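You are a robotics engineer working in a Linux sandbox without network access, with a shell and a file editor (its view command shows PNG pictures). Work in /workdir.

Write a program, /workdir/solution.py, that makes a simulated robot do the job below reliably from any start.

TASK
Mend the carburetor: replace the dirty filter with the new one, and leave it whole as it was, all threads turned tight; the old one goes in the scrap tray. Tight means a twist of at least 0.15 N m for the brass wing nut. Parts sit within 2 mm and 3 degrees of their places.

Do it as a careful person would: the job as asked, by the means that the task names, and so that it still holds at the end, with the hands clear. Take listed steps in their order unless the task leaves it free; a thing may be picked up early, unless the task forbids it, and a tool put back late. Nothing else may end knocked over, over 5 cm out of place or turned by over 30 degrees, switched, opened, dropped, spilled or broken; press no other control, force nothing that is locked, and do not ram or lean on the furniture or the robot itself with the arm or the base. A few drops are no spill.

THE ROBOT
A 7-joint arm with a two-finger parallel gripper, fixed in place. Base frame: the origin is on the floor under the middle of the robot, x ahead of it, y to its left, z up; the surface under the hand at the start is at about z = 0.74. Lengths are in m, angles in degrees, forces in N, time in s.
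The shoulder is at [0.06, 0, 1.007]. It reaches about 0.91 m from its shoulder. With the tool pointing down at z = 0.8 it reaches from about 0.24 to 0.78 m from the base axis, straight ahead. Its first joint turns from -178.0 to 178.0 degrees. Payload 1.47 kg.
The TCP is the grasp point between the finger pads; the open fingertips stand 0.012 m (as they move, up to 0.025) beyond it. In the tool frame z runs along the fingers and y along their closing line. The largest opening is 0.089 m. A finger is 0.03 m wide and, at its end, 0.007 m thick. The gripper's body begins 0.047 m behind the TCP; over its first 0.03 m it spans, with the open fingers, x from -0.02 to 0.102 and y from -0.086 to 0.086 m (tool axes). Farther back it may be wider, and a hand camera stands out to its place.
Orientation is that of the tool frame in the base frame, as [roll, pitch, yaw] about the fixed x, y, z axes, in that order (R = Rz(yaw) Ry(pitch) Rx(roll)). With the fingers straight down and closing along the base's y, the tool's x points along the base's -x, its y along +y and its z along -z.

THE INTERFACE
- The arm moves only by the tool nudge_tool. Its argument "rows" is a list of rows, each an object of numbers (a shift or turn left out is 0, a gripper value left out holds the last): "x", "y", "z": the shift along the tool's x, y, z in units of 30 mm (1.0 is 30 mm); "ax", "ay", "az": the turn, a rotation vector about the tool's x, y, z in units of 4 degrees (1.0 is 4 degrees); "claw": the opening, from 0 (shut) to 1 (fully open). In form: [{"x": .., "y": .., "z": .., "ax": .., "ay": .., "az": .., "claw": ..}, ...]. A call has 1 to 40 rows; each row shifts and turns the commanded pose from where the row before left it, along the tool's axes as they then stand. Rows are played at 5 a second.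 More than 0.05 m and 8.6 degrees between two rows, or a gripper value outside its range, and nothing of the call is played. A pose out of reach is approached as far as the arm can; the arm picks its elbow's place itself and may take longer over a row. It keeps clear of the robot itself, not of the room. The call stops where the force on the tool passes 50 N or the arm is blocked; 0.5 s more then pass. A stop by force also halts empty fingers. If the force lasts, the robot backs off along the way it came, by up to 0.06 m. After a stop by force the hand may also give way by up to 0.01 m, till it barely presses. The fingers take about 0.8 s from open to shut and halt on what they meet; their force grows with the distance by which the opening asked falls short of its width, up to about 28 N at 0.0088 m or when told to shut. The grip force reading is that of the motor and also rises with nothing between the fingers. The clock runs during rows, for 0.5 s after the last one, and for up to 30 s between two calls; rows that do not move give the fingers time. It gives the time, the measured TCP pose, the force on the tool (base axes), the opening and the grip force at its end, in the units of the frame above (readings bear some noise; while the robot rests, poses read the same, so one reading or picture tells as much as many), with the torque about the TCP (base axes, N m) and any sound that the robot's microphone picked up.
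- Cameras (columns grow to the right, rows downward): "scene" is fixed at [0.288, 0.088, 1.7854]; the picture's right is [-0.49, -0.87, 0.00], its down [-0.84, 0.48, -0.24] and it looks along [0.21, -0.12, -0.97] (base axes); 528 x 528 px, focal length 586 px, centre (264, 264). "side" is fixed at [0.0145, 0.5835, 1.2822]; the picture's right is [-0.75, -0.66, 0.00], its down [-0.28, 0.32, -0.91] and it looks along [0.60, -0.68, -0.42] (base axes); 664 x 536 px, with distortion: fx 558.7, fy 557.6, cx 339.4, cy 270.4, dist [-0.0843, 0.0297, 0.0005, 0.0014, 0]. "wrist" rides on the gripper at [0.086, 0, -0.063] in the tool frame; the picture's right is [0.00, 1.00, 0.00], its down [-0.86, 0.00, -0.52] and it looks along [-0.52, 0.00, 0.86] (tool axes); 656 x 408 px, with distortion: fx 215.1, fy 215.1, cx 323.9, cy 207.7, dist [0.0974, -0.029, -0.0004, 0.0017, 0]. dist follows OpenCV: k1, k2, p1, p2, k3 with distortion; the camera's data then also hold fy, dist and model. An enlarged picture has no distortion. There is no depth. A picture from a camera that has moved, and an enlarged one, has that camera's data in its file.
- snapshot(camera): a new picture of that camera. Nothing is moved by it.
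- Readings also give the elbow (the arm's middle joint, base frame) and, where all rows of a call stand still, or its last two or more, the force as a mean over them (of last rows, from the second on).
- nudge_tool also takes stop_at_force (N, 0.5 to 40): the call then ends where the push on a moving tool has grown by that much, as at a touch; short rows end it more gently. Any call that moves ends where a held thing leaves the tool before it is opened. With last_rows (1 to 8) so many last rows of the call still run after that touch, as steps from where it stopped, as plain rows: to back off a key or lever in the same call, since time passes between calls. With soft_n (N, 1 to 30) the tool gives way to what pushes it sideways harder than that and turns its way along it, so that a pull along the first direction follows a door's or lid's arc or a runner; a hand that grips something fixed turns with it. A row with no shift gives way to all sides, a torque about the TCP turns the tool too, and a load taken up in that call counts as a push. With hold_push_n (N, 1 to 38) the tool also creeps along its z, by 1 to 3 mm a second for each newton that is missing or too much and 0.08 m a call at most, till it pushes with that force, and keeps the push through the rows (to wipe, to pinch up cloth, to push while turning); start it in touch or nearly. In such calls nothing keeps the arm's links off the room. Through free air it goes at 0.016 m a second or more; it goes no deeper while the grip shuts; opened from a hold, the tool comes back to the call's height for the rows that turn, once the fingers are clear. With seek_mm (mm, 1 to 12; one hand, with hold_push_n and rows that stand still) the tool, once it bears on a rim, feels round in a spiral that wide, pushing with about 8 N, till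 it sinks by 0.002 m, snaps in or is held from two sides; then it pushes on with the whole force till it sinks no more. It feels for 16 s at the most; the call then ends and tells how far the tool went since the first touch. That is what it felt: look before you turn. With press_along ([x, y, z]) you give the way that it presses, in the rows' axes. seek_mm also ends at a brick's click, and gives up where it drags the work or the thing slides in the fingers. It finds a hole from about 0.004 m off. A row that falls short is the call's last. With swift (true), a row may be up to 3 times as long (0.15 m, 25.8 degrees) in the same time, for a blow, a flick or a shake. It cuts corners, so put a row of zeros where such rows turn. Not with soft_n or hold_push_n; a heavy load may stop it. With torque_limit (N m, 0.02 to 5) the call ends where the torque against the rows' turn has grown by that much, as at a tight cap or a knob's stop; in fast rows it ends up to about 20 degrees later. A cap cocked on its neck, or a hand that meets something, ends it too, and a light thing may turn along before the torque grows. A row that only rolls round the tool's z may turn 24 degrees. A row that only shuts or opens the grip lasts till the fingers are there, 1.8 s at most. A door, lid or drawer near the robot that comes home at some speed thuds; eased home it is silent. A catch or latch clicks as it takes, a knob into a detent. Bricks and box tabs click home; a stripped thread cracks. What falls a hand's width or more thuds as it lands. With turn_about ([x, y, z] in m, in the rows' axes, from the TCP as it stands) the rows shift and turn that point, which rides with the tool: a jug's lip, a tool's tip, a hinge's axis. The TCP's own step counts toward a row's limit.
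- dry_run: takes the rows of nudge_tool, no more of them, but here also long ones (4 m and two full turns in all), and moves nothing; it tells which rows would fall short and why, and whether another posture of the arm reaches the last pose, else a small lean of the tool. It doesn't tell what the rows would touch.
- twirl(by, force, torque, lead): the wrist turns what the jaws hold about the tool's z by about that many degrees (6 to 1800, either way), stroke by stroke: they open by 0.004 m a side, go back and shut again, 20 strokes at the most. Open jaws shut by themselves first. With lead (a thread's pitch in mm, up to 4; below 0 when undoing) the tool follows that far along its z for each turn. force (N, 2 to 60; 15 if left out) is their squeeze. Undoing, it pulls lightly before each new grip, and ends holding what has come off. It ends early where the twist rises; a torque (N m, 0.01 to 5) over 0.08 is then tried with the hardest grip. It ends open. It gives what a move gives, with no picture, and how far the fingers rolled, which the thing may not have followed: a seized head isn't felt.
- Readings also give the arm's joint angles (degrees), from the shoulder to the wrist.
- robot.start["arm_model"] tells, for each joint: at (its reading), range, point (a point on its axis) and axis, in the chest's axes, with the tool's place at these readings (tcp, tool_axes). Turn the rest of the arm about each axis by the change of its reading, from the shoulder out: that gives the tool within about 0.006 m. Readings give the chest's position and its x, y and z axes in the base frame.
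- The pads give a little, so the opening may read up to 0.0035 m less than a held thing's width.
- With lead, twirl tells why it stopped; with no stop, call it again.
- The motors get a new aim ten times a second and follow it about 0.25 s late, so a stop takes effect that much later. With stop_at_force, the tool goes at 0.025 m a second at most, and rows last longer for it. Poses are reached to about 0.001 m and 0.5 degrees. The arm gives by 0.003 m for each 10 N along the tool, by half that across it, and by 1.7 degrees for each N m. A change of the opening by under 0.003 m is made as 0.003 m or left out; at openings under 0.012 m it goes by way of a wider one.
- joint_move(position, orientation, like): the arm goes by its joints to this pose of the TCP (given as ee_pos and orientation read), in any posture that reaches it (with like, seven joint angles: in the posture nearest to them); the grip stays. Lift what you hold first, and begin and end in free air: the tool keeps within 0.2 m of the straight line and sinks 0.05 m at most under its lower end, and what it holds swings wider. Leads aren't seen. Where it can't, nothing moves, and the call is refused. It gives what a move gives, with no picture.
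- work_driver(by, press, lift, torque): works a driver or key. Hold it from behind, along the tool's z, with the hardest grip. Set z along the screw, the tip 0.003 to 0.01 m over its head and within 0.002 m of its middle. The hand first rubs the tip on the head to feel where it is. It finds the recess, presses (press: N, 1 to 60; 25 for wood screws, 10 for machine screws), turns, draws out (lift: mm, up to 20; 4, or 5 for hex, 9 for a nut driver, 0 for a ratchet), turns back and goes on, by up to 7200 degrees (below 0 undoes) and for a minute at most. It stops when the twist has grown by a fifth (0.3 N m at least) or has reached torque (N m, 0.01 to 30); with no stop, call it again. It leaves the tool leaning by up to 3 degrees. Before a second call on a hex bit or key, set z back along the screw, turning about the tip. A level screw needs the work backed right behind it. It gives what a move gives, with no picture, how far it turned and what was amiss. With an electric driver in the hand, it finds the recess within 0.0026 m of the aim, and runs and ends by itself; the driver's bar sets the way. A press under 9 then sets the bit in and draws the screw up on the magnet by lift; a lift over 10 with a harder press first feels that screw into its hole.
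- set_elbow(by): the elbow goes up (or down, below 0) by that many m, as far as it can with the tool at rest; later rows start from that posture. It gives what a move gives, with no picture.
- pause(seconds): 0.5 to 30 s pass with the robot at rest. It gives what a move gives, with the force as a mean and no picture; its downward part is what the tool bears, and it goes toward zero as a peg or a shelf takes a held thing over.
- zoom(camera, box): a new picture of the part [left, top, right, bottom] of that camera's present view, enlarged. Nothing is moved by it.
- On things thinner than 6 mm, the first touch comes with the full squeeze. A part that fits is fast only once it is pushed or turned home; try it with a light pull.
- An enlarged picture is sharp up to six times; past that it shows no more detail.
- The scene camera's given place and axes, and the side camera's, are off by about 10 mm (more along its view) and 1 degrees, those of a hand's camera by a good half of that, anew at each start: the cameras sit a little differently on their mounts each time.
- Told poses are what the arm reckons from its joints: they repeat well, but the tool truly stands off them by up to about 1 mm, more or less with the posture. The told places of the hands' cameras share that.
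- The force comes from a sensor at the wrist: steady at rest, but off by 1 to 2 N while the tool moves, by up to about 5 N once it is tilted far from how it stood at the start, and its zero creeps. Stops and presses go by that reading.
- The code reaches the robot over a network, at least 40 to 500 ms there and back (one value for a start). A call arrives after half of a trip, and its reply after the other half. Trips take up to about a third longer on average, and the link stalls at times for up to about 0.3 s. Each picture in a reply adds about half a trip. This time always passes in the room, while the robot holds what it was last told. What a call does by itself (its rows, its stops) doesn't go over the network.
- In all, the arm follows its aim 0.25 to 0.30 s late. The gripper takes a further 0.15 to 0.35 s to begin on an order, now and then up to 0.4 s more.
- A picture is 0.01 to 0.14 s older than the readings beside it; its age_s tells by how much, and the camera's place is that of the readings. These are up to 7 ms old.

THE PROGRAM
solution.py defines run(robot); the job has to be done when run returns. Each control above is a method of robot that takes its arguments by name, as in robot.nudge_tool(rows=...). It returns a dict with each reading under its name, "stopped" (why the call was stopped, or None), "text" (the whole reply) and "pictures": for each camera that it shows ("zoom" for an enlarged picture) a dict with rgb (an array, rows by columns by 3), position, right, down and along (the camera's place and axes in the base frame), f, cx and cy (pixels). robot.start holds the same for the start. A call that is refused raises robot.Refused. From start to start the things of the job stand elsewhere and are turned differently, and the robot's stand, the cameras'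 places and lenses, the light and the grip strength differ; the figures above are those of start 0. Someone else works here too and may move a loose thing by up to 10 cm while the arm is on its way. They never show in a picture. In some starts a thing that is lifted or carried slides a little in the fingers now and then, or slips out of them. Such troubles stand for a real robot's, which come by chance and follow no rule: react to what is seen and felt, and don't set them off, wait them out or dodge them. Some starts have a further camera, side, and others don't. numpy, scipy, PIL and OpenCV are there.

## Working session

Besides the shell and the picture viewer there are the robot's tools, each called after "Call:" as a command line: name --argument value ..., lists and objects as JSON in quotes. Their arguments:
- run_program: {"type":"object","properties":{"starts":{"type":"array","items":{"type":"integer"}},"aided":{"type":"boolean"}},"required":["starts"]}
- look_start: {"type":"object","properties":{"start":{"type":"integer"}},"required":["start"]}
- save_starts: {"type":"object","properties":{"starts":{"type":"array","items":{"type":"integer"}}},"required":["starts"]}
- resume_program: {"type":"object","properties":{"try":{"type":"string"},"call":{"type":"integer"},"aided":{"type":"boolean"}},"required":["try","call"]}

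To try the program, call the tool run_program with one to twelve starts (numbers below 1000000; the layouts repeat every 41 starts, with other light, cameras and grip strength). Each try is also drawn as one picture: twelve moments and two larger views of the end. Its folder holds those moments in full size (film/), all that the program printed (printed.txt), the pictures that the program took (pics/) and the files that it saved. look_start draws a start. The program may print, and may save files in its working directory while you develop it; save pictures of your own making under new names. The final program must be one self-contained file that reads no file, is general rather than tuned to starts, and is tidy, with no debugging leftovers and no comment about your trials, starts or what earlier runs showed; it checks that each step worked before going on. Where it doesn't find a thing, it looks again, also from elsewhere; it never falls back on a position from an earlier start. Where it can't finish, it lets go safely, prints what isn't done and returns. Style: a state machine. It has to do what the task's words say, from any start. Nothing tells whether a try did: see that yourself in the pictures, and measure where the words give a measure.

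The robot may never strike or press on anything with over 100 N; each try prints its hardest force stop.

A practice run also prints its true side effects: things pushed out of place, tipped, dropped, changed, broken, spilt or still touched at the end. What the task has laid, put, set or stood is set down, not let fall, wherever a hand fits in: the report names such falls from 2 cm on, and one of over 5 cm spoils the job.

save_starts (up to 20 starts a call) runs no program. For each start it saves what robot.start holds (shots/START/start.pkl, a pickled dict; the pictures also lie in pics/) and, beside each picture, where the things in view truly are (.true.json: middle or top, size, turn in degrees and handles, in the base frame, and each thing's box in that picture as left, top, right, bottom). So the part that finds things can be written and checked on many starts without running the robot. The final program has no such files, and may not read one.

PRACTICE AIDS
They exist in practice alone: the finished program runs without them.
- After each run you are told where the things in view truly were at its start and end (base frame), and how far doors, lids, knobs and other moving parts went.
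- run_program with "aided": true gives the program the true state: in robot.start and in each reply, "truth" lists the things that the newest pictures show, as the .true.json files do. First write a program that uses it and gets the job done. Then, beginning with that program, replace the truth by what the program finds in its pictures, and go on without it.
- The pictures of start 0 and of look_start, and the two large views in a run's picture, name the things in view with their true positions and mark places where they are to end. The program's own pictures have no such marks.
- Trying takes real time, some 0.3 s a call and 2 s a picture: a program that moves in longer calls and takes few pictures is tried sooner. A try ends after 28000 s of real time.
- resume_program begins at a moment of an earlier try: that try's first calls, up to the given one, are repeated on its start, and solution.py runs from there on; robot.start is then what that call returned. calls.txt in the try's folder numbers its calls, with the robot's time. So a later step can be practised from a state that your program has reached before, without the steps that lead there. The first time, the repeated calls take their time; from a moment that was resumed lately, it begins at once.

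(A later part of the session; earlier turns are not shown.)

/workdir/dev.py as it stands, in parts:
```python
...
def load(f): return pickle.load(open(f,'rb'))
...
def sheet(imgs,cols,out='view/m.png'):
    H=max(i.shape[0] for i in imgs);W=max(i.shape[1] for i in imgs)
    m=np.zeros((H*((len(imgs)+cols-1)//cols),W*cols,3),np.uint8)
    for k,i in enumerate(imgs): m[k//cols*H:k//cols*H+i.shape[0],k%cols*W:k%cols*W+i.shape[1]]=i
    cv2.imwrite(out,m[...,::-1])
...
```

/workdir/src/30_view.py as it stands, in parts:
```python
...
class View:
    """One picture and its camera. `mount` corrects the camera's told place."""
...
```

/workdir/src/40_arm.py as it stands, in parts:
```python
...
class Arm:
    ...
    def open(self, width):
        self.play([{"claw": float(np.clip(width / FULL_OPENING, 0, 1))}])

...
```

Call:
run_program --starts '[0,5,10,11,12,13,14,15,16,17,18,19]' --aided true

```text
start 0: the program ran to its end; ended at 13 s after 13 calls; force stops 0; side effects: none; picture: runs/013_start0/film.png
truly, at the start (base frame, m): new filter middle [0.499, 0.182, 0.762], turned 104.0 degrees; air cleaner cover middle [0.59, 0.02, 0.886], turned -90.0 degrees; brass wing nut middle [0.59, 0.02, 0.905], turned -90.0 degrees; dirty filter middle [0.59, 0.02, 0.858], turned -90.0 degrees; scrap tray top [0.59, -0.24, 0.744], turned -90.0 degrees; scrap tray middle [0.59, -0.24, 0.755], turned -90.0 degrees
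truly, at the end (base frame, m): new filter middle [0.499, 0.182, 0.762], turned 104.0 degrees; air cleaner cover middle [0.59, 0.02, 0.886], turned -90.0 degrees; brass wing nut middle [0.59, 0.02, 0.905], turned -90.0 degrees; dirty filter middle [0.59, 0.02, 0.858], turned -90.0 degrees; scrap tray top [0.59, -0.24, 0.744], turned -90.0 degrees
[-0.0001546   0.00030726  0.00063755] -0.1
[ 8.65944000e-05  5.00570138e-04 -5.62454546e-04] 9.9
[ 0.00047934  0.00164597 -0.00026245] -10.6
{'stopped': None, 'text': 'would fall short: row 3, 4, 5, 6 (row 3: the arm is stretched; short by 0.004 m and 0.0 degrees; no clear posture reaches the last pose from here)', 'would fall short': 'row 3, 4, 5, 6 (row 3: the arm is stretched; short by 0.004 m and 0.0 degrees; no clear posture reaches the last pose from here)', 'truth': [{'name': 'new filter', 'centre': [0.499, 0.182, 0.762], 'size': [0.14, 0.14, 0.045], 'yaw': 104.0, 'tilt': 0, 'foot_top_z': [0.74, 0.785]}, {'name': 'air cleaner cover', 'centre': [0.59, 0.02, 0.886], 'size': [0.15, 0.15, 0.02], 'yaw': -90.0, 'tilt': 0, 'foot_top_z': [0.876, 0.896]}, {'name': 'brass wing nut', 'centre': [0.59, 0.02, 0.905], 'size': [0.034, 0.013, 0.017], 'yaw': -90.0, 'tilt': 0, 'foot_top_z': [0.896, 0.913]}, {'name': 'dirty filter', 'centre': [0.59, 0.02, 0.858], 'size': [0.14, 0.14, 0.045], 'yaw': -90.0, 'tilt': 0, 'foot_top_z': [0.835, 
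{'stopped': None, 'text': 'every row is in reach', 'every row is in reach': '', 'truth': [{'name': 'new filter', 'centre': [0.499, 0.182, 0.762], 'size': [0.14, 0.14, 0.045], 'yaw': 104.0, 'tilt': 0, 'foot_top_z': [0.74, 0.785]}, {'name': 'air cleaner cover', 'centre': [0.59, 0.02, 0.886], 'size': [0.15, 0.15, 0.02], 'yaw': -90.0, 'tilt': 0, 'foot_top_z': [0.876, 0.896]}, {'name': 'brass wing nut', 'centre': [0.59, 0.02, 0.905], 'size': [0.034, 0.013, 0.017], 'yaw': -90.0, 'tilt': 0, 'foot_top_z': [0.896, 0.913]}, {'name': 'dirty filter', 'centre': [0.59, 0.02, 0.858], 'size': [0.14, 0.14, 0.045], 'yaw': -90.0, 'tilt': 0, 'foot_top_z': [0.835, 0.88]}, {'name': 'scrap tray', 'top': [0.59, -0.24, 0.744], 'size': [0.18, 0.18], 'yaw': -90.0}], 'pictures': {}}

start 5: the program ran to its end; ended at 14 s after 13 calls; force stops 0; side effects: none; picture: runs/013_start5/film.png
truly, at the start (base frame, m): new filter middle [0.59, -0.044, 0.762], turned 34.0 degrees; air cleaner cover middle [0.573, -0.332, 0.886], turned -135.0 degrees; brass wing nut middle [0.573, -0.332, 0.905], turned -135.0 degrees; dirty filter middle [0.573, -0.332, 0.858], turned -135.0 degrees; scrap tray top [0.389, -0.516, 0.744], turned -135.0 degrees; scrap tray middle [0.389, -0.516, 0.755], turned -135.0 degrees
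truly, at the end (base frame, m): new filter middle [0.59, -0.044, 0.762], turned 34.0 degrees; air cleaner cover middle [0.573, -0.332, 0.886], turned -135.0 degrees; brass wing nut middle [0.573, -0.332, 0.905], turned -135.0 degrees; dirty filter middle [0.573, -0.332, 0.858], turned -135.0 degrees; scrap tray top [0.389, -0.516, 0.744], turned -135.0 degrees
[ 6.32305868e-05 -5.47105498e-04 -5.33583543e-04] -0.5
[-0.00048233 -0.00070279 -0.00053358] 9.6
[ 0.00066478 -0.00063956  0.00056642] -11.1
{'stopped': None, 'text': 'would fall short: row 3, 4, 5, 6 (row 3: the arm is stretched; short by 0.004 m and 0.0 degrees; no clear posture reaches the last pose from here)', 'would fall short': 'row 3, 4, 5, 6 (row 3: the arm is stretched; short by 0.004 m and 0.0 degrees; no clear posture reaches the last pose from here)', 'truth': [{'name': 'new filter', 'centre': [0.59, -0.044, 0.762], 'size': [0.14, 0.14, 0.045], 'yaw': 34.0, 'tilt': 0, 'foot_top_z': [0.74, 0.785]}, {'name': 'air cleaner cover', 'centre': [0.573, -0.332, 0.886], 'size': [0.15, 0.15, 0.02], 'yaw': -135.0, 'tilt': 0, 'foot_top_z': [0.876, 0.896]}, {'name': 'brass wing nut', 'centre': [0.573, -0.332, 0.905], 'size': [0.034, 0.013, 0.017], 'yaw': -135.0, 'tilt': 0, 'foot_top_z': [0.896, 0.913]}, {'name': 'dirty filter', 'centre': [0.573, -0.332, 0.858], 'size': [0.14, 0.14, 0.045], 'yaw': -135.0, 'tilt': 0, 'foot_top_z
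{'stopped': None, 'text': 'every row is in reach', 'every row is in reach': '', 'truth': [{'name': 'new filter', 'centre': [0.59, -0.044, 0.762], 'size': [0.14, 0.14, 0.045], 'yaw': 34.0, 'tilt': 0, 'foot_top_z': [0.74, 0.785]}, {'name': 'air cleaner cover', 'centre': [0.573, -0.332, 0.886], 'size': [0.15, 0.15, 0.02], 'yaw': -135.0, 'tilt': 0, 'foot_top_z': [0.876, 0.896]}, {'name': 'brass wing nut', 'centre': [0.573, -0.332, 0.905], 'size': [0.034, 0.013, 0.017], 'yaw': -135.0, 'tilt': 0, 'foot_top_z': [0.896, 0.913]}, {'name': 'dirty filter', 'centre': [0.573, -0.332, 0.858], 'size': [0.14, 0.14, 0.045], 'yaw': -135.0, 'tilt': 0, 'foot_top_z': [0.835, 0.88]}, {'name': 'scrap tray', 'top': [0.389, -0.516, 0.744], 'size': [0.18, 0.18], 'yaw': -135.0}], 'pictures': {}}

start 10: the program ran to its end; ended at 16 s after 13 calls; force stops 0; side effects: none; picture: runs/013_start10/film.png
truly, at the start (base frame, m): new filter middle [0.544, 0.244, 0.762], turned -44.0 degrees; air cleaner cover middle [0.59, -0.03, 0.886], turned -90.0 degrees; brass wing nut middle [0.59, -0.03, 0.905], turned -90.0 degrees; dirty filter middle [0.59, -0.03, 0.858], turned -90.0 degrees; scrap tray top [0.59, -0.29, 0.744], turned -90.0 degrees
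truly, at the end (base frame, m): new filter middle [0.544, 0.244, 0.762], turned -44.0 degrees; air cleaner cover middle [0.59, -0.03, 0.886], turned -90.0 degrees; brass wing nut middle [0.59, -0.03, 0.905], turned -90.0 degrees; dirty filter middle [0.59, -0.03, 0.858], turned -90.0 degrees; scrap tray top [0.59, -0.29, 0.744], turned -90.0 degrees
[-0.00018722  0.00028794  0.00023134] 0.6
[-0.00015132 -0.0005142   0.00093134] 10.9
[-0.00073926  0.00119857  0.00023134] -9.8
{'stopped': None, 'text': 'would fall short: row 3, 4, 5, 6 (row 3: the arm is stretched; short by 0.005 m and 0.0 degrees; no clear posture reaches the last pose from here)', 'would fall short': 'row 3, 4, 5, 6 (row 3: the arm is stretched; short by 0.005 m and 0.0 degrees; no clear posture reaches the last pose from here)', 'truth': [{'name': 'new filter', 'centre': [0.544, 0.244, 0.762], 'size': [0.14, 0.14, 0.045], 'yaw': -44.0, 'tilt': 0, 'foot_top_z': [0.74, 0.785]}, {'name': 'air cleaner cover', 'centre': [0.59, -0.03, 0.886], 'size': [0.15, 0.15, 0.02], 'yaw': -90.0, 'tilt': 0, 'foot_top_z': [0.876, 0.896]}, {'name': 'brass wing nut', 'centre': [0.59, -0.03, 0.905], 'size': [0.034, 0.013, 0.017], 'yaw': -90.0, 'tilt': 0, 'foot_top_z': [0.896, 0.913]}, {'name': 'dirty filter', 'centre': [0.59, -0.03, 0.858], 'size': [0.14, 0.14, 0.045], 'yaw': -90.0, 'tilt': 0, 'foot_top_z': [0.83
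{'stopped': None, 'text': 'every row is in reach', 'every row is in reach': '', 'truth': [{'name': 'new filter', 'centre': [0.544, 0.244, 0.762], 'size': [0.14, 0.14, 0.045], 'yaw': -44.0, 'tilt': 0, 'foot_top_z': [0.74, 0.785]}, {'name': 'air cleaner cover', 'centre': [0.59, -0.03, 0.886], 'size': [0.15, 0.15, 0.02], 'yaw': -90.0, 'tilt': 0, 'foot_top_z': [0.876, 0.896]}, {'name': 'brass wing nut', 'centre': [0.59, -0.03, 0.905], 'size': [0.034, 0.013, 0.017], 'yaw': -90.0, 'tilt': 0, 'foot_top_z': [0.896, 0.913]}, {'name': 'dirty filter', 'centre': [0.59, -0.03, 0.858], 'size': [0.14, 0.14, 0.045], 'yaw': -90.0, 'tilt': 0, 'foot_top_z': [0.835, 0.88]}, {'name': 'scrap tray', 'top': [0.59, -0.29, 0.744], 'size': [0.18, 0.18], 'yaw': -90.0}], 'pictures': {}}

start 11: the program ran to its end; ended at 14 s after 13 calls; force stops 0; side effects: none; picture: runs/013_start11/film.png
truly, at the start (base frame, m): new filter middle [0.698, 0.258, 0.762], turned 66.0 degrees; air cleaner cover middle [0.69, 0.02, 0.886], turned -90.0 degrees; brass wing nut middle [0.69, 0.02, 0.905], turned -90.0 degrees; dirty filter middle [0.69, 0.02, 0.858], turned -90.0 degrees; scrap tray top [0.69, -0.24, 0.744], turned -90.0 degrees
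truly, at the end (base frame, m): new filter middle [0.698, 0.258, 0.762], turned 66.0 degrees; air cleaner cover middle [0.69, 0.02, 0.886], turned -90.0 degrees; brass wing nut middle [0.69, 0.02, 0.905], turned -90.0 degrees; dirty filter middle [0.69, 0.02, 0.858], turned -90.0 degrees; scrap tray top [0.69, -0.24, 0.744], turned -90.0 degrees
[-0.00035504  0.00020335  0.0002213 ] -0.1
[-0.00031575 -0.00010259 -0.0012787 ] 9.9
[-1.31909356e-03 -5.76359183e-05  2.21295782e-04] -10.9
{'stopped': None, 'text': 'would fall short: row 3, 4, 5, 6 (row 3: the arm is stretched; short by 0.003 m and 0.0 degrees; no clear posture reaches the last pose from here)', 'would fall short': 'row 3, 4, 5, 6 (row 3: the arm is stretched; short by 0.003 m and 0.0 degrees; no clear posture reaches the last pose from here)', 'truth': [{'name': 'new filter', 'centre': [0.698, 0.258, 0.762], 'size': [0.14, 0.14, 0.045], 'yaw': 66.0, 'tilt': 0, 'foot_top_z': [0.74, 0.785]}, {'name': 'air cleaner cover', 'centre': [0.69, 0.02, 0.886], 'size': [0.15, 0.15, 0.02], 'yaw': -90.0, 'tilt': 0, 'foot_top_z': [0.876, 0.896]}, {'name': 'brass wing nut', 'centre': [0.69, 0.02, 0.905], 'size': [0.034, 0.013, 0.017], 'yaw': -90.0, 'tilt': 0, 'foot_top_z': [0.896, 0.913]}, {'name': 'dirty filter', 'centre': [0.69, 0.02, 0.858], 'size': [0.14, 0.14, 0.045], 'yaw': -90.0, 'tilt': 0, 'foot_top_z': [0.835, 0
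{'stopped': None, 'text': 'every row is in reach', 'every row is in reach': '', 'truth': [{'name': 'new filter', 'centre': [0.698, 0.258, 0.762], 'size': [0.14, 0.14, 0.045], 'yaw': 66.0, 'tilt': 0, 'foot_top_z': [0.74, 0.785]}, {'name': 'air cleaner cover', 'centre': [0.69, 0.02, 0.886], 'size': [0.15, 0.15, 0.02], 'yaw': -90.0, 'tilt': 0, 'foot_top_z': [0.876, 0.896]}, {'name': 'brass wing nut', 'centre': [0.69, 0.02, 0.905], 'size': [0.034, 0.013, 0.017], 'yaw': -90.0, 'tilt': 0, 'foot_top_z': [0.896, 0.913]}, {'name': 'dirty filter', 'centre': [0.69, 0.02, 0.858], 'size': [0.14, 0.14, 0.045], 'yaw': -90.0, 'tilt': 0, 'foot_top_z': [0.835, 0.88]}, {'name': 'scrap tray', 'top': [0.69, -0.24, 0.744], 'size': [0.18, 0.18], 'yaw': -90.0}], 'pictures': {}}

start 12: the program ran to its end; ended at 13 s after 13 calls; force stops 0; side effects: none; picture: runs/013_start12/film.png
truly, at the start (base frame, m): new filter middle [0.533, 0.279, 0.762], turned -42.0 degrees; air cleaner cover middle [0.69, 0.02, 0.886], turned -90.0 degrees; brass wing nut middle [0.69, 0.02, 0.905], turned -90.0 degrees; dirty filter middle [0.69, 0.02, 0.858], turned -90.0 degrees; scrap tray top [0.69, -0.24, 0.744], turned -90.0 degrees; scrap tray middle [0.69, -0.24, 0.755], turned -90.0 degrees
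truly, at the end (base frame, m): new filter middle [0.533, 0.279, 0.762], turned -42.0 degrees; air cleaner cover middle [0.69, 0.02, 0.886], turned -90.0 degrees; brass wing nut middle [0.69, 0.02, 0.905], turned -90.0 degrees; dirty filter middle [0.69, 0.02, 0.858], turned -90.0 degrees; scrap tray top [0.69, -0.24, 0.744], turned -90.0 degrees
[-2.28332141e-04 -7.05517054e-04 -7.31657352e-05] -0.9
[ 2.35964457e-04 -8.54009298e-04  2.68342648e-05] 9.2
[3.41481511e-04 1.76585611e-05 1.52683426e-03] -11.5
{'stopped': None, 'text': 'would fall short: row 3, 4, 5, 6 (row 3: the arm is stretched; short by 0.005 m and 0.0 degrees; no clear posture reaches the last pose from here)', 'would fall short': 'row 3, 4, 5, 6 (row 3: the arm is stretched; short by 0.005 m and 0.0 degrees; no clear posture reaches the last pose from here)', 'truth': [{'name': 'new filter', 'centre': [0.533, 0.279, 0.762], 'size': [0.14, 0.14, 0.045], 'yaw': -42.0, 'tilt': 0, 'foot_top_z': [0.74, 0.785]}, {'name': 'air cleaner cover', 'centre': [0.69, 0.02, 0.886], 'size': [0.15, 0.15, 0.02], 'yaw': -90.0, 'tilt': 0, 'foot_top_z': [0.876, 0.896]}, {'name': 'brass wing nut', 'centre': [0.69, 0.02, 0.905], 'size': [0.034, 0.013, 0.017], 'yaw': -90.0, 'tilt': 0, 'foot_top_z': [0.896, 0.913]}, {'name': 'dirty filter', 'centre': [0.69, 0.02, 0.858], 'size': [0.14, 0.14, 0.045], 'yaw': -90.0, 'tilt': 0, 'foot_top_z': [0.835, 
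{'stopped': None, 'text': 'every row is in reach', 'every row is in reach': '', 'truth': [{'name': 'new filter', 'centre': [0.533, 0.279, 0.762], 'size': [0.14, 0.14, 0.045], 'yaw': -42.0, 'tilt': 0, 'foot_top_z': [0.74, 0.785]}, {'name': 'air cleaner cover', 'centre': [0.69, 0.02, 0.886], 'size': [0.15, 0.15, 0.02], 'yaw': -90.0, 'tilt': 0, 'foot_top_z': [0.876, 0.896]}, {'name': 'brass wing nut', 'centre': [0.69, 0.02, 0.905], 'size': [0.034, 0.013, 0.017], 'yaw': -90.0, 'tilt': 0, 'foot_top_z': [0.896, 0.913]}, {'name': 'dirty filter', 'centre': [0.69, 0.02, 0.858], 'size': [0.14, 0.14, 0.045], 'yaw': -90.0, 'tilt': 0, 'foot_top_z': [0.835, 0.88]}, {'name': 'scrap tray', 'top': [0.69, -0.24, 0.744], 'size': [0.18, 0.18], 'yaw': -90.0}], 'pictures': {}}

start 13: the program ran to its end; ended at 13 s after 13 calls; force stops 0; side effects: none; picture: runs/013_start13/film.png
truly, at the start (base frame, m): new filter middle [0.524, 0.317, 0.762], turned -135.0 degrees; air cleaner cover middle [0.59, 0.12, 0.886], turned -90.0 degrees; brass wing nut middle [0.59, 0.12, 0.905], turned -90.0 degrees; dirty filter middle [0.59, 0.12, 0.858], turned -90.0 degrees; scrap tray top [0.59, -0.14, 0.744], turned -90.0 degrees
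truly, at the end (base frame, m): new filter middle [0.524, 0.317, 0.762], turned -135.0 degrees; air cleaner cover middle [0.59, 0.12, 0.886], turned -90.0 degrees; brass wing nut middle [0.59, 0.12, 0.905], turned -90.0 degrees; dirty filter middle [0.59, 0.12, 0.858], turned -90.0 degrees; scrap tray top [0.59, -0.14, 0.744], turned -90.0 degrees
[-0.00058336  0.0004177   0.00051298] -0.4
[0.00089729 0.00010342 0.00011298] 9.6
[-0.00012041  0.00072006  0.00051298] -10.8
{'stopped': None, 'text': 'would fall short: row 3, 4, 5, 6 (row 3: the arm is stretched; short by 0.004 m and 0.0 degrees; no clear posture reaches the last pose from here)', 'would fall short': 'row 3, 4, 5, 6 (row 3: the arm is stretched; short by 0.004 m and 0.0 degrees; no clear posture reaches the last pose from here)', 'truth': [{'name': 'new filter', 'centre': [0.524, 0.317, 0.762], 'size': [0.14, 0.14, 0.045], 'yaw': -135.0, 'tilt': 0, 'foot_top_z': [0.74, 0.785]}, {'name': 'air cleaner cover', 'centre': [0.59, 0.12, 0.886], 'size': [0.15, 0.15, 0.02], 'yaw': -90.0, 'tilt': 0, 'foot_top_z': [0.876, 0.896]}, {'name': 'brass wing nut', 'centre': [0.59, 0.12, 0.905], 'size': [0.034, 0.013, 0.017], 'yaw': -90.0, 'tilt': 0, 'foot_top_z': [0.896, 0.913]}, {'name': 'dirty filter', 'centre': [0.59, 0.12, 0.858], 'size': [0.14, 0.14, 0.045], 'yaw': -90.0, 'tilt': 0, 'foot_top_z': [0.835,
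{'stopped': None, 'text': 'every row is in reach', 'every row is in reach': '', 'truth': [{'name': 'new filter', 'centre': [0.524, 0.317, 0.762], 'size': [0.14, 0.14, 0.045], 'yaw': -135.0, 'tilt': 0, 'foot_top_z': [0.74, 0.785]}, {'name': 'air cleaner cover', 'centre': [0.59, 0.12, 0.886], 'size': [0.15, 0.15, 0.02], 'yaw': -90.0, 'tilt': 0, 'foot_top_z': [0.876, 0.896]}, {'name': 'brass wing nut', 'centre': [0.59, 0.12, 0.905], 'size': [0.034, 0.013, 0.017], 'yaw': -90.0, 'tilt': 0, 'foot_top_z': [0.896, 0.913]}, {'name': 'dirty filter', 'centre': [0.59, 0.12, 0.858], 'size': [0.14, 0.14, 0.045], 'yaw': -90.0, 'tilt': 0, 'foot_top_z': [0.835, 0.88]}, {'name': 'scrap tray', 'top': [0.59, -0.14, 0.744], 'size': [0.18, 0.18], 'yaw': -90.0}], 'pictures': {}}

start 14: the program ran to its end; ended at 12 s after 13 calls; force stops 0; side effects: none; picture: runs/013_start14/film.png
truly, at the start (base frame, m): new filter middle [0.674, 0.23, 0.762], turned -89.0 degrees; air cleaner cover middle [0.69, 0.02, 0.886], turned -90.0 degrees; brass wing nut middle [0.69, 0.02, 0.905], turned -90.0 degrees; dirty filter middle [0.69, 0.02, 0.858], turned -90.0 degrees; scrap tray top [0.69, -0.24, 0.744], turned -90.0 degrees
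truly, at the end (base frame, m): new filter middle [0.674, 0.23, 0.762], turned -89.0 degrees; air cleaner cover middle [0.69, 0.02, 0.886], turned -90.0 degrees; brass wing nut middle [0.69, 0.02, 0.905], turned -90.0 degrees; dirty filter middle [0.69, 0.02, 0.858], turned -90.0 degrees; scrap tray top [0.69, -0.24, 0.744], turned -90.0 degrees
[-0.0008582  -0.00018497 -0.00020557] 0.2
[-0.00076623 -0.0008641  -0.00170557] 10.0
[-0.00118126  0.0003777   0.00129443] -10.6
{'stopped': None, 'text': 'would fall short: row 4, 5, 6 (row 4: the arm is stretched; short by 0.092 m and 0.0 degrees; no clear posture reaches the last pose from here)', 'would fall short': 'row 4, 5, 6 (row 4: the arm is stretched; short by 0.092 m and 0.0 degrees; no clear posture reaches the last pose from here)', 'truth': [{'name': 'new filter', 'centre': [0.674, 0.23, 0.762], 'size': [0.14, 0.14, 0.045], 'yaw': -89.0, 'tilt': 0, 'foot_top_z': [0.74, 0.785]}, {'name': 'air cleaner cover', 'centre': [0.69, 0.02, 0.886], 'size': [0.15, 0.15, 0.02], 'yaw': -90.0, 'tilt': 0, 'foot_top_z': [0.876, 0.896]}, {'name': 'brass wing nut', 'centre': [0.69, 0.02, 0.905], 'size': [0.034, 0.013, 0.017], 'yaw': -90.0, 'tilt': 0, 'foot_top_z': [0.896, 0.913]}, {'name': 'dirty filter', 'centre': [0.69, 0.02, 0.858], 'size': [0.14, 0.14, 0.045], 'yaw': -90.0, 'tilt': 0, 'foot_top_z': [0.835, 0.88]},
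{'stopped': None, 'text': 'every row is in reach', 'every row is in reach': '', 'truth': [{'name': 'new filter', 'centre': [0.674, 0.23, 0.762], 'size': [0.14, 0.14, 0.045], 'yaw': -89.0, 'tilt': 0, 'foot_top_z': [0.74, 0.785]}, {'name': 'air cleaner cover', 'centre': [0.69, 0.02, 0.886], 'size': [0.15, 0.15, 0.02], 'yaw': -90.0, 'tilt': 0, 'foot_top_z': [0.876, 0.896]}, {'name': 'brass wing nut', 'centre': [0.69, 0.02, 0.905], 'size': [0.034, 0.013, 0.017], 'yaw': -90.0, 'tilt': 0, 'foot_top_z': [0.896, 0.913]}, {'name': 'dirty filter', 'centre': [0.69, 0.02, 0.858], 'size': [0.14, 0.14, 0.045], 'yaw': -90.0, 'tilt': 0, 'foot_top_z': [0.835, 0.88]}, {'name': 'scrap tray', 'top': [0.69, -0.24, 0.744], 'size': [0.18, 0.18], 'yaw': -90.0}], 'pictures': {}}

start 15: the program ran to its end; ended at 13 s after 13 calls; force stops 0; side effects: none; picture: runs/013_start15/film.png
truly, at the start (base frame, m): new filter middle [0.635, 0.288, 0.762], turned -31.0 degrees; air cleaner cover middle [0.64, 0.07, 0.886], turned -90.0 degrees; brass wing nut middle [0.64, 0.07, 0.905], turned -90.0 degrees; dirty filter middle [0.64, 0.07, 0.858], turned -90.0 degrees; scrap tray top [0.64, -0.19, 0.744], turned -90.0 degrees
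truly, at the end (base frame, m): new filter middle [0.635, 0.288, 0.762], turned -31.0 degrees; air cleaner cover middle [0.64, 0.07, 0.886], turned -90.0 degrees; brass wing nut middle [0.64, 0.07, 0.905], turned -90.0 degrees; dirty filter middle [0.64, 0.07, 0.858], turned -90.0 degrees; scrap tray top [0.64, -0.19, 0.744], turned -90.0 degrees
[-0.00034285  0.00016176 -0.00091562] 0.2
[ 9.36306046e-05 -2.50899071e-05 -6.15617428e-04] 10.5
[0.00043187 0.00043206 0.00048438] -10.1
{'stopped': None, 'text': 'would fall short: row 3, 4, 5, 6 (row 3: the arm is stretched; short by 0.004 m and 0.0 degrees; no clear posture reaches the last pose from here)', 'would fall short': 'row 3, 4, 5, 6 (row 3: the arm is stretched; short by 0.004 m and 0.0 degrees; no clear posture reaches the last pose from here)', 'truth': [{'name': 'new filter', 'centre': [0.635, 0.288, 0.762], 'size': [0.14, 0.14, 0.045], 'yaw': -31.0, 'tilt': 0, 'foot_top_z': [0.74, 0.785]}, {'name': 'air cleaner cover', 'centre': [0.64, 0.07, 0.886], 'size': [0.15, 0.15, 0.02], 'yaw': -90.0, 'tilt': 0, 'foot_top_z': [0.876, 0.896]}, {'name': 'brass wing nut', 'centre': [0.64, 0.07, 0.905], 'size': [0.034, 0.013, 0.017], 'yaw': -90.0, 'tilt': 0, 'foot_top_z': [0.896, 0.913]}, {'name': 'dirty filter', 'centre': [0.64, 0.07, 0.858], 'size': [0.14, 0.14, 0.045], 'yaw': -90.0, 'tilt': 0, 'foot_top_z': [0.835, 
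{'stopped': None, 'text': 'every row is in reach', 'every row is in reach': '', 'truth': [{'name': 'new filter', 'centre': [0.635, 0.288, 0.762], 'size': [0.14, 0.14, 0.045], 'yaw': -31.0, 'tilt': 0, 'foot_top_z': [0.74, 0.785]}, {'name': 'air cleaner cover', 'centre': [0.64, 0.07, 0.886], 'size': [0.15, 0.15, 0.02], 'yaw': -90.0, 'tilt': 0, 'foot_top_z': [0.876, 0.896]}, {'name': 'brass wing nut', 'centre': [0.64, 0.07, 0.905], 'size': [0.034, 0.013, 0.017], 'yaw': -90.0, 'tilt': 0, 'foot_top_z': [0.896, 0.913]}, {'name': 'dirty filter', 'centre': [0.64, 0.07, 0.858], 'size': [0.14, 0.14, 0.045], 'yaw': -90.0, 'tilt': 0, 'foot_top_z': [0.835, 0.88]}, {'name': 'scrap tray', 'top': [0.64, -0.19, 0.744], 'size': [0.18, 0.18], 'yaw': -90.0}], 'pictures': {}}

start 16: the program ran to its end; ended at 16 s after 13 calls; force stops 0; side effects: none; picture: runs/013_start16/film.png
truly, at the start (base frame, m): new filter middle [0.573, 0.356, 0.762], turned -163.0 degrees; air cleaner cover middle [0.69, 0.17, 0.886], turned -90.0 degrees; brass wing nut middle [0.69, 0.17, 0.905], turned -90.0 degrees; dirty filter middle [0.69, 0.17, 0.858], turned -90.0 degrees; scrap tray top [0.69, -0.09, 0.744], turned -90.0 degrees
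truly, at the end (base frame, m): new filter middle [0.573, 0.356, 0.762], turned -163.0 degrees; air cleaner cover middle [0.69, 0.17, 0.886], turned -90.0 degrees; brass wing nut middle [0.69, 0.17, 0.905], turned -90.0 degrees; dirty filter middle [0.69, 0.17, 0.858], turned -90.0 degrees; scrap tray top [0.69, -0.09, 0.744], turned -90.0 degrees
[-0.00059241  0.0004248  -0.00080173] 0.2
[ 0.00013941 -0.00043949 -0.00020173] 9.8
[-7.85394305e-04  4.68094309e-04 -1.73362993e-06] -10.6
{'stopped': None, 'text': 'would fall short: row 3, 4, 5, 6 (row 3: the arm is stretched; short by 0.004 m and 0.0 degrees; no clear posture reaches the last pose from here)', 'would fall short': 'row 3, 4, 5, 6 (row 3: the arm is stretched; short by 0.004 m and 0.0 degrees; no clear posture reaches the last pose from here)', 'truth': [{'name': 'new filter', 'centre': [0.573, 0.356, 0.762], 'size': [0.14, 0.14, 0.045], 'yaw': -163.0, 'tilt': 0, 'foot_top_z': [0.74, 0.785]}, {'name': 'air cleaner cover', 'centre': [0.69, 0.17, 0.886], 'size': [0.15, 0.15, 0.02], 'yaw': -90.0, 'tilt': 0, 'foot_top_z': [0.876, 0.896]}, {'name': 'brass wing nut', 'centre': [0.69, 0.17, 0.905], 'size': [0.034, 0.013, 0.017], 'yaw': -90.0, 'tilt': 0, 'foot_top_z': [0.896, 0.913]}, {'name': 'dirty filter', 'centre': [0.69, 0.17, 0.858], 'size': [0.14, 0.14, 0.045], 'yaw': -90.0, 'tilt': 0, 'foot_top_z': [0.835,
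{'stopped': None, 'text': 'every row is in reach', 'every row is in reach': '', 'truth': [{'name': 'new filter', 'centre': [0.573, 0.356, 0.762], 'size': [0.14, 0.14, 0.045], 'yaw': -163.0, 'tilt': 0, 'foot_top_z': [0.74, 0.785]}, {'name': 'air cleaner cover', 'centre': [0.69, 0.17, 0.886], 'size': [0.15, 0.15, 0.02], 'yaw': -90.0, 'tilt': 0, 'foot_top_z': [0.876, 0.896]}, {'name': 'brass wing nut', 'centre': [0.69, 0.17, 0.905], 'size': [0.034, 0.013, 0.017], 'yaw': -90.0, 'tilt': 0, 'foot_top_z': [0.896, 0.913]}, {'name': 'dirty filter', 'centre': [0.69, 0.17, 0.858], 'size': [0.14, 0.14, 0.045], 'yaw': -90.0, 'tilt': 0, 'foot_top_z': [0.835, 0.88]}, {'name': 'scrap tray', 'top': [0.69, -0.09, 0.744], 'size': [0.18, 0.18], 'yaw': -90.0}], 'pictures': {}}

start 17: the program ran to its end; ended at 12 s after 13 calls; force stops 0; side effects: none; picture: runs/013_start17/film.png
truly, at the start (base frame, m): new filter middle [0.651, 0.207, 0.762], turned 9.0 degrees; air cleaner cover middle [0.64, 0.02, 0.886], turned -90.0 degrees; brass wing nut middle [0.64, 0.02, 0.905], turned -90.0 degrees; dirty filter middle [0.64, 0.02, 0.858], turned -90.0 degrees; scrap tray top [0.64, -0.24, 0.744], turned -90.0 degrees
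truly, at the end (base frame, m): new filter middle [0.651, 0.207, 0.762], turned 9.0 degrees; air cleaner cover middle [0.64, 0.02, 0.886], turned -90.0 degrees; brass wing nut middle [0.64, 0.02, 0.905], turned -90.0 degrees; dirty filter middle [0.64, 0.02, 0.858], turned -90.0 degrees; scrap tray top [0.64, -0.24, 0.744], turned -90.0 degrees
[-0.00044419 -0.00057876  0.00016635] -0.5
[-9.64393306e-04  2.35010048e-05 -1.63365055e-03] 9.7
[0.00121437 0.00017931 0.00036635] -10.8
{'stopped': None, 'text': 'would fall short: row 3, 4, 5, 6 (row 3: the arm is stretched; short by 0.003 m and 0.0 degrees; no clear posture reaches the last pose from here)', 'would fall short': 'row 3, 4, 5, 6 (row 3: the arm is stretched; short by 0.003 m and 0.0 degrees; no clear posture reaches the last pose from here)', 'truth': [{'name': 'new filter', 'centre': [0.651, 0.207, 0.762], 'size': [0.14, 0.14, 0.045], 'yaw': 9.0, 'tilt': 0, 'foot_top_z': [0.74, 0.785]}, {'name': 'air cleaner cover', 'centre': [0.64, 0.02, 0.886], 'size': [0.15, 0.15, 0.02], 'yaw': -90.0, 'tilt': 0, 'foot_top_z': [0.876, 0.896]}, {'name': 'brass wing nut', 'centre': [0.64, 0.02, 0.905], 'size': [0.034, 0.013, 0.017], 'yaw': -90.0, 'tilt': 0, 'foot_top_z': [0.896, 0.913]}, {'name': 'dirty filter', 'centre': [0.64, 0.02, 0.858], 'size': [0.14, 0.14, 0.045], 'yaw': -90.0, 'tilt': 0, 'foot_top_z': [0.835, 0.
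{'stopped': None, 'text': 'every row is in reach', 'every row is in reach': '', 'truth': [{'name': 'new filter', 'centre': [0.651, 0.207, 0.762], 'size': [0.14, 0.14, 0.045], 'yaw': 9.0, 'tilt': 0, 'foot_top_z': [0.74, 0.785]}, {'name': 'air cleaner cover', 'centre': [0.64, 0.02, 0.886], 'size': [0.15, 0.15, 0.02], 'yaw': -90.0, 'tilt': 0, 'foot_top_z': [0.876, 0.896]}, {'name': 'brass wing nut', 'centre': [0.64, 0.02, 0.905], 'size': [0.034, 0.013, 0.017], 'yaw': -90.0, 'tilt': 0, 'foot_top_z': [0.896, 0.913]}, {'name': 'dirty filter', 'centre': [0.64, 0.02, 0.858], 'size': [0.14, 0.14, 0.045], 'yaw': -90.0, 'tilt': 0, 'foot_top_z': [0.835, 0.88]}, {'name': 'scrap tray', 'top': [0.64, -0.24, 0.744], 'size': [0.18, 0.18], 'yaw': -90.0}], 'pictures': {}}

start 18: the program ran to its end; ended at 17 s after 13 calls; force stops 0; side effects: none; picture: runs/013_start18/film.png
truly, at the start (base frame, m): new filter middle [0.524, 0.297, 0.762], turned -27.0 degrees; air cleaner cover middle [0.59, 0.12, 0.886], turned -90.0 degrees; brass wing nut middle [0.59, 0.12, 0.905], turned -90.0 degrees; dirty filter middle [0.59, 0.12, 0.858], turned -90.0 degrees; scrap tray top [0.59, -0.14, 0.744], turned -90.0 degrees; scrap tray middle [0.59, -0.14, 0.755], turned -90.0 degrees
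truly, at the end (base frame, m): new filter middle [0.524, 0.297, 0.762], turned -27.0 degrees; air cleaner cover middle [0.59, 0.12, 0.886], turned -90.0 degrees; brass wing nut middle [0.59, 0.12, 0.905], turned -90.0 degrees; dirty filter middle [0.59, 0.12, 0.858], turned -90.0 degrees; scrap tray top [0.59, -0.14, 0.744], turned -90.0 degrees
[3.13729093e-06 1.47130324e-04 4.17711218e-04] 0.3
[ 0.00129672 -0.00022415  0.00031771] 10.4
[-0.00105041  0.00017899 -0.00018229] -10.5
{'stopped': None, 'text': 'would fall short: row 3, 4, 5, 6 (row 3: the arm is stretched; short by 0.005 m and 0.0 degrees; no clear posture reaches the last pose from here)', 'would fall short': 'row 3, 4, 5, 6 (row 3: the arm is stretched; short by 0.005 m and 0.0 degrees; no clear posture reaches the last pose from here)', 'truth': [{'name': 'new filter', 'centre': [0.524, 0.297, 0.762], 'size': [0.14, 0.14, 0.045], 'yaw': -27.0, 'tilt': 0, 'foot_top_z': [0.74, 0.785]}, {'name': 'air cleaner cover', 'centre': [0.59, 0.12, 0.886], 'size': [0.15, 0.15, 0.02], 'yaw': -90.0, 'tilt': 0, 'foot_top_z': [0.876, 0.896]}, {'name': 'brass wing nut', 'centre': [0.59, 0.12, 0.905], 'size': [0.034, 0.013, 0.017], 'yaw': -90.0, 'tilt': 0, 'foot_top_z': [0.896, 0.913]}, {'name': 'dirty filter', 'centre': [0.59, 0.12, 0.858], 'size': [0.14, 0.14, 0.045], 'yaw': -90.0, 'tilt': 0, 'foot_top_z': [0.835, 
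{'stopped': None, 'text': 'every row is in reach', 'every row is in reach': '', 'truth': [{'name': 'new filter', 'centre': [0.524, 0.297, 0.762], 'size': [0.14, 0.14, 0.045], 'yaw': -27.0, 'tilt': 0, 'foot_top_z': [0.74, 0.785]}, {'name': 'air cleaner cover', 'centre': [0.59, 0.12, 0.886], 'size': [0.15, 0.15, 0.02], 'yaw': -90.0, 'tilt': 0, 'foot_top_z': [0.876, 0.896]}, {'name': 'brass wing nut', 'centre': [0.59, 0.12, 0.905], 'size': [0.034, 0.013, 0.017], 'yaw': -90.0, 'tilt': 0, 'foot_top_z': [0.896, 0.913]}, {'name': 'dirty filter', 'centre': [0.59, 0.12, 0.858], 'size': [0.14, 0.14, 0.045], 'yaw': -90.0, 'tilt': 0, 'foot_top_z': [0.835, 0.88]}, {'name': 'scrap tray', 'top': [0.59, -0.14, 0.744], 'size': [0.18, 0.18], 'yaw': -90.0}], 'pictures': {}}

start 19: the program ran to its end; ended at 14 s after 13 calls; force stops 0; side effects: none; picture: runs/013_start19/film.png
truly, at the start (base frame, m): new filter middle [0.686, 0.206, 0.762], turned -91.0 degrees; air cleaner cover middle [0.64, -0.03, 0.886], turned -90.0 degrees; brass wing nut middle [0.64, -0.03, 0.905], turned -90.0 degrees; dirty filter middle [0.64, -0.03, 0.858], turned -90.0 degrees; scrap tray top [0.64, -0.29, 0.744], turned -90.0 degrees
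truly, at the end (base frame, m): new filter middle [0.686, 0.206, 0.762], turned -91.0 degrees; air cleaner cover middle [0.64, -0.03, 0.886], turned -90.0 degrees; brass wing nut middle [0.64, -0.03, 0.905], turned -90.0 degrees; dirty filter middle [0.64, -0.03, 0.858], turned -90.0 degrees; scrap tray top [0.64, -0.29, 0.744], turned -90.0 degrees
[-1.70753250e-04 -3.45241493e-05 -1.97557807e-04] 0.5
[0.00062133 0.00017868 0.00010244] 10.8
[-0.00054415  0.00070793  0.00040244] -10.2
{'stopped': None, 'text': 'would fall short: row 3, 4, 5, 6 (row 3: the arm is stretched; short by 0.003 m and 0.0 degrees; no clear posture reaches the last pose from here)', 'would fall short': 'row 3, 4, 5, 6 (row 3: the arm is stretched; short by 0.003 m and 0.0 degrees; no clear posture reaches the last pose from here)', 'truth': [{'name': 'new filter', 'centre': [0.686, 0.206, 0.762], 'size': [0.14, 0.14, 0.045], 'yaw': -91.0, 'tilt': 0, 'foot_top_z': [0.74, 0.785]}, {'name': 'air cleaner cover', 'centre': [0.64, -0.03, 0.886], 'size': [0.15, 0.15, 0.02], 'yaw': -90.0, 'tilt': 0, 'foot_top_z': [0.876, 0.896]}, {'name': 'brass wing nut', 'centre': [0.64, -0.03, 0.905], 'size': [0.034, 0.013, 0.017], 'yaw': -90.0, 'tilt': 0, 'foot_top_z': [0.896, 0.913]}, {'name': 'dirty filter', 'centre': [0.64, -0.03, 0.858], 'size': [0.14, 0.14, 0.045], 'yaw': -90.0, 'tilt': 0, 'foot_top_z': [0.83
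{'stopped': None, 'text': 'every row is in reach', 'every row is in reach': '', 'truth': [{'name': 'new filter', 'centre': [0.686, 0.206, 0.762], 'size': [0.14, 0.14, 0.045], 'yaw': -91.0, 'tilt': 0, 'foot_top_z': [0.74, 0.785]}, {'name': 'air cleaner cover', 'centre': [0.64, -0.03, 0.886], 'size': [0.15, 0.15, 0.02], 'yaw': -90.0, 'tilt': 0, 'foot_top_z': [0.876, 0.896]}, {'name': 'brass wing nut', 'centre': [0.64, -0.03, 0.905], 'size': [0.034, 0.013, 0.017], 'yaw': -90.0, 'tilt': 0, 'foot_top_z': [0.896, 0.913]}, {'name': 'dirty filter', 'centre': [0.64, -0.03, 0.858], 'size': [0.14, 0.14, 0.045], 'yaw': -90.0, 'tilt': 0, 'foot_top_z': [0.835, 0.88]}, {'name': 'scrap tray', 'top': [0.64, -0.29, 0.744], 'size': [0.18, 0.18], 'yaw': -90.0}], 'pictures': {}}
```

```bash
cd /workdir && python3 - <<'E'
exec(open('dev.py').read())
ims=[]
for r in sorted(glob.glob('runs/013_*')):
    D=load(r+'/over.pkl'); ims.append(D[0]['p']['rgb'])
sheet(ims,3)
E
```

```text
(no output)
```

View /workdir/view/m.png

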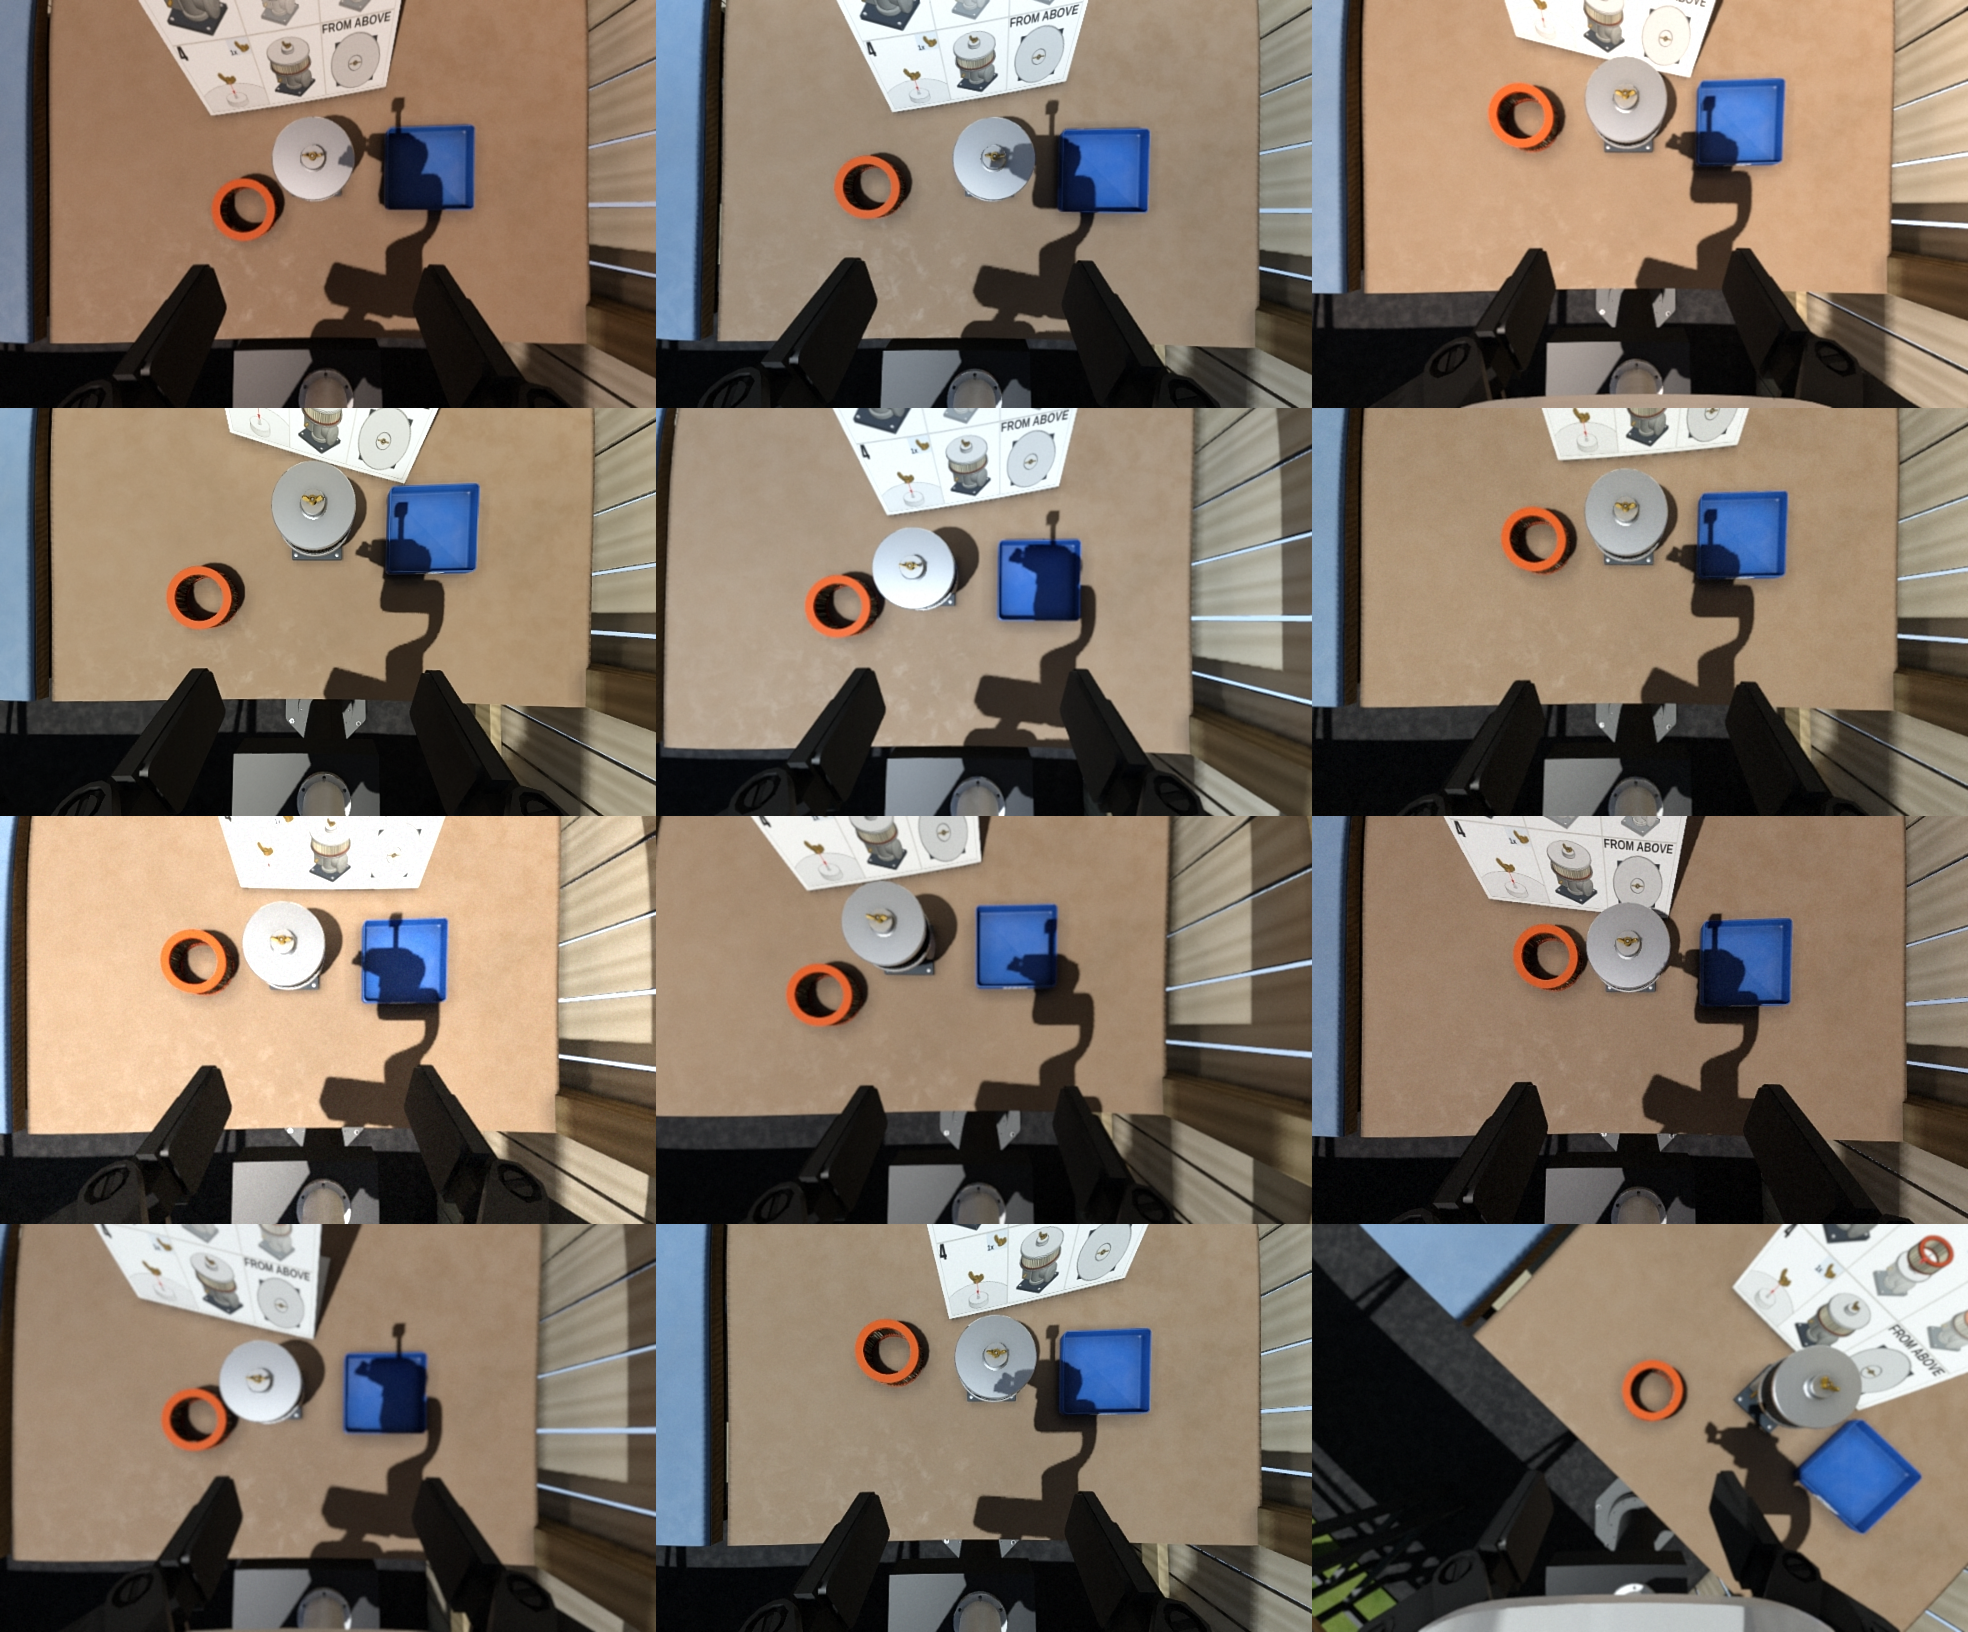

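```bash
cd /workdir && cat > t8.py <<'E'
from dev import *
def chroma(rgb):
    l=np.log(cv2.GaussianBlur(rgb.astype(np.float32),(0,0),1.0)+8)
    return np.stack([l[...,0]-l[...,1],l[...,1]-l[...,2]],-1)
ims=[]
for r in sorted(glob.glob('runs/013_*')):
    d=load(r+'/over.pkl')[0]; v=View(d['p']); c=chroma(v.rgb)
    t=np.median(c[100:250,120:540].reshape(-1,2),0); print(r,t)
    e=c-t
    im=np.zeros_like(v.rgb); im[...,0]=np.clip(128+e[...,0]*300,0,255); im[...,1]=np.clip(128+e[...,1]*300,0,255); im[...,2]=128
    ims.append(im)
sheet(ims[::2],3)
E
python3 t8.py
```

```text
runs/013_start0 [0.25 0.23]
runs/013_start10 [0.11 0.13]
runs/013_start11 [0.21 0.22]
runs/013_start12 [0.15 0.22]
runs/013_start13 [0.1  0.13]
runs/013_start14 [0.15 0.2 ]
runs/013_start15 [0.17 0.2 ]
runs/013_start16 [0.15 0.18]
runs/013_start17 [0.18 0.18]
runs/013_start18 [0.15 0.17]
runs/013_start19 [0.11 0.16]
runs/013_start5 [0.12 0.16]
```

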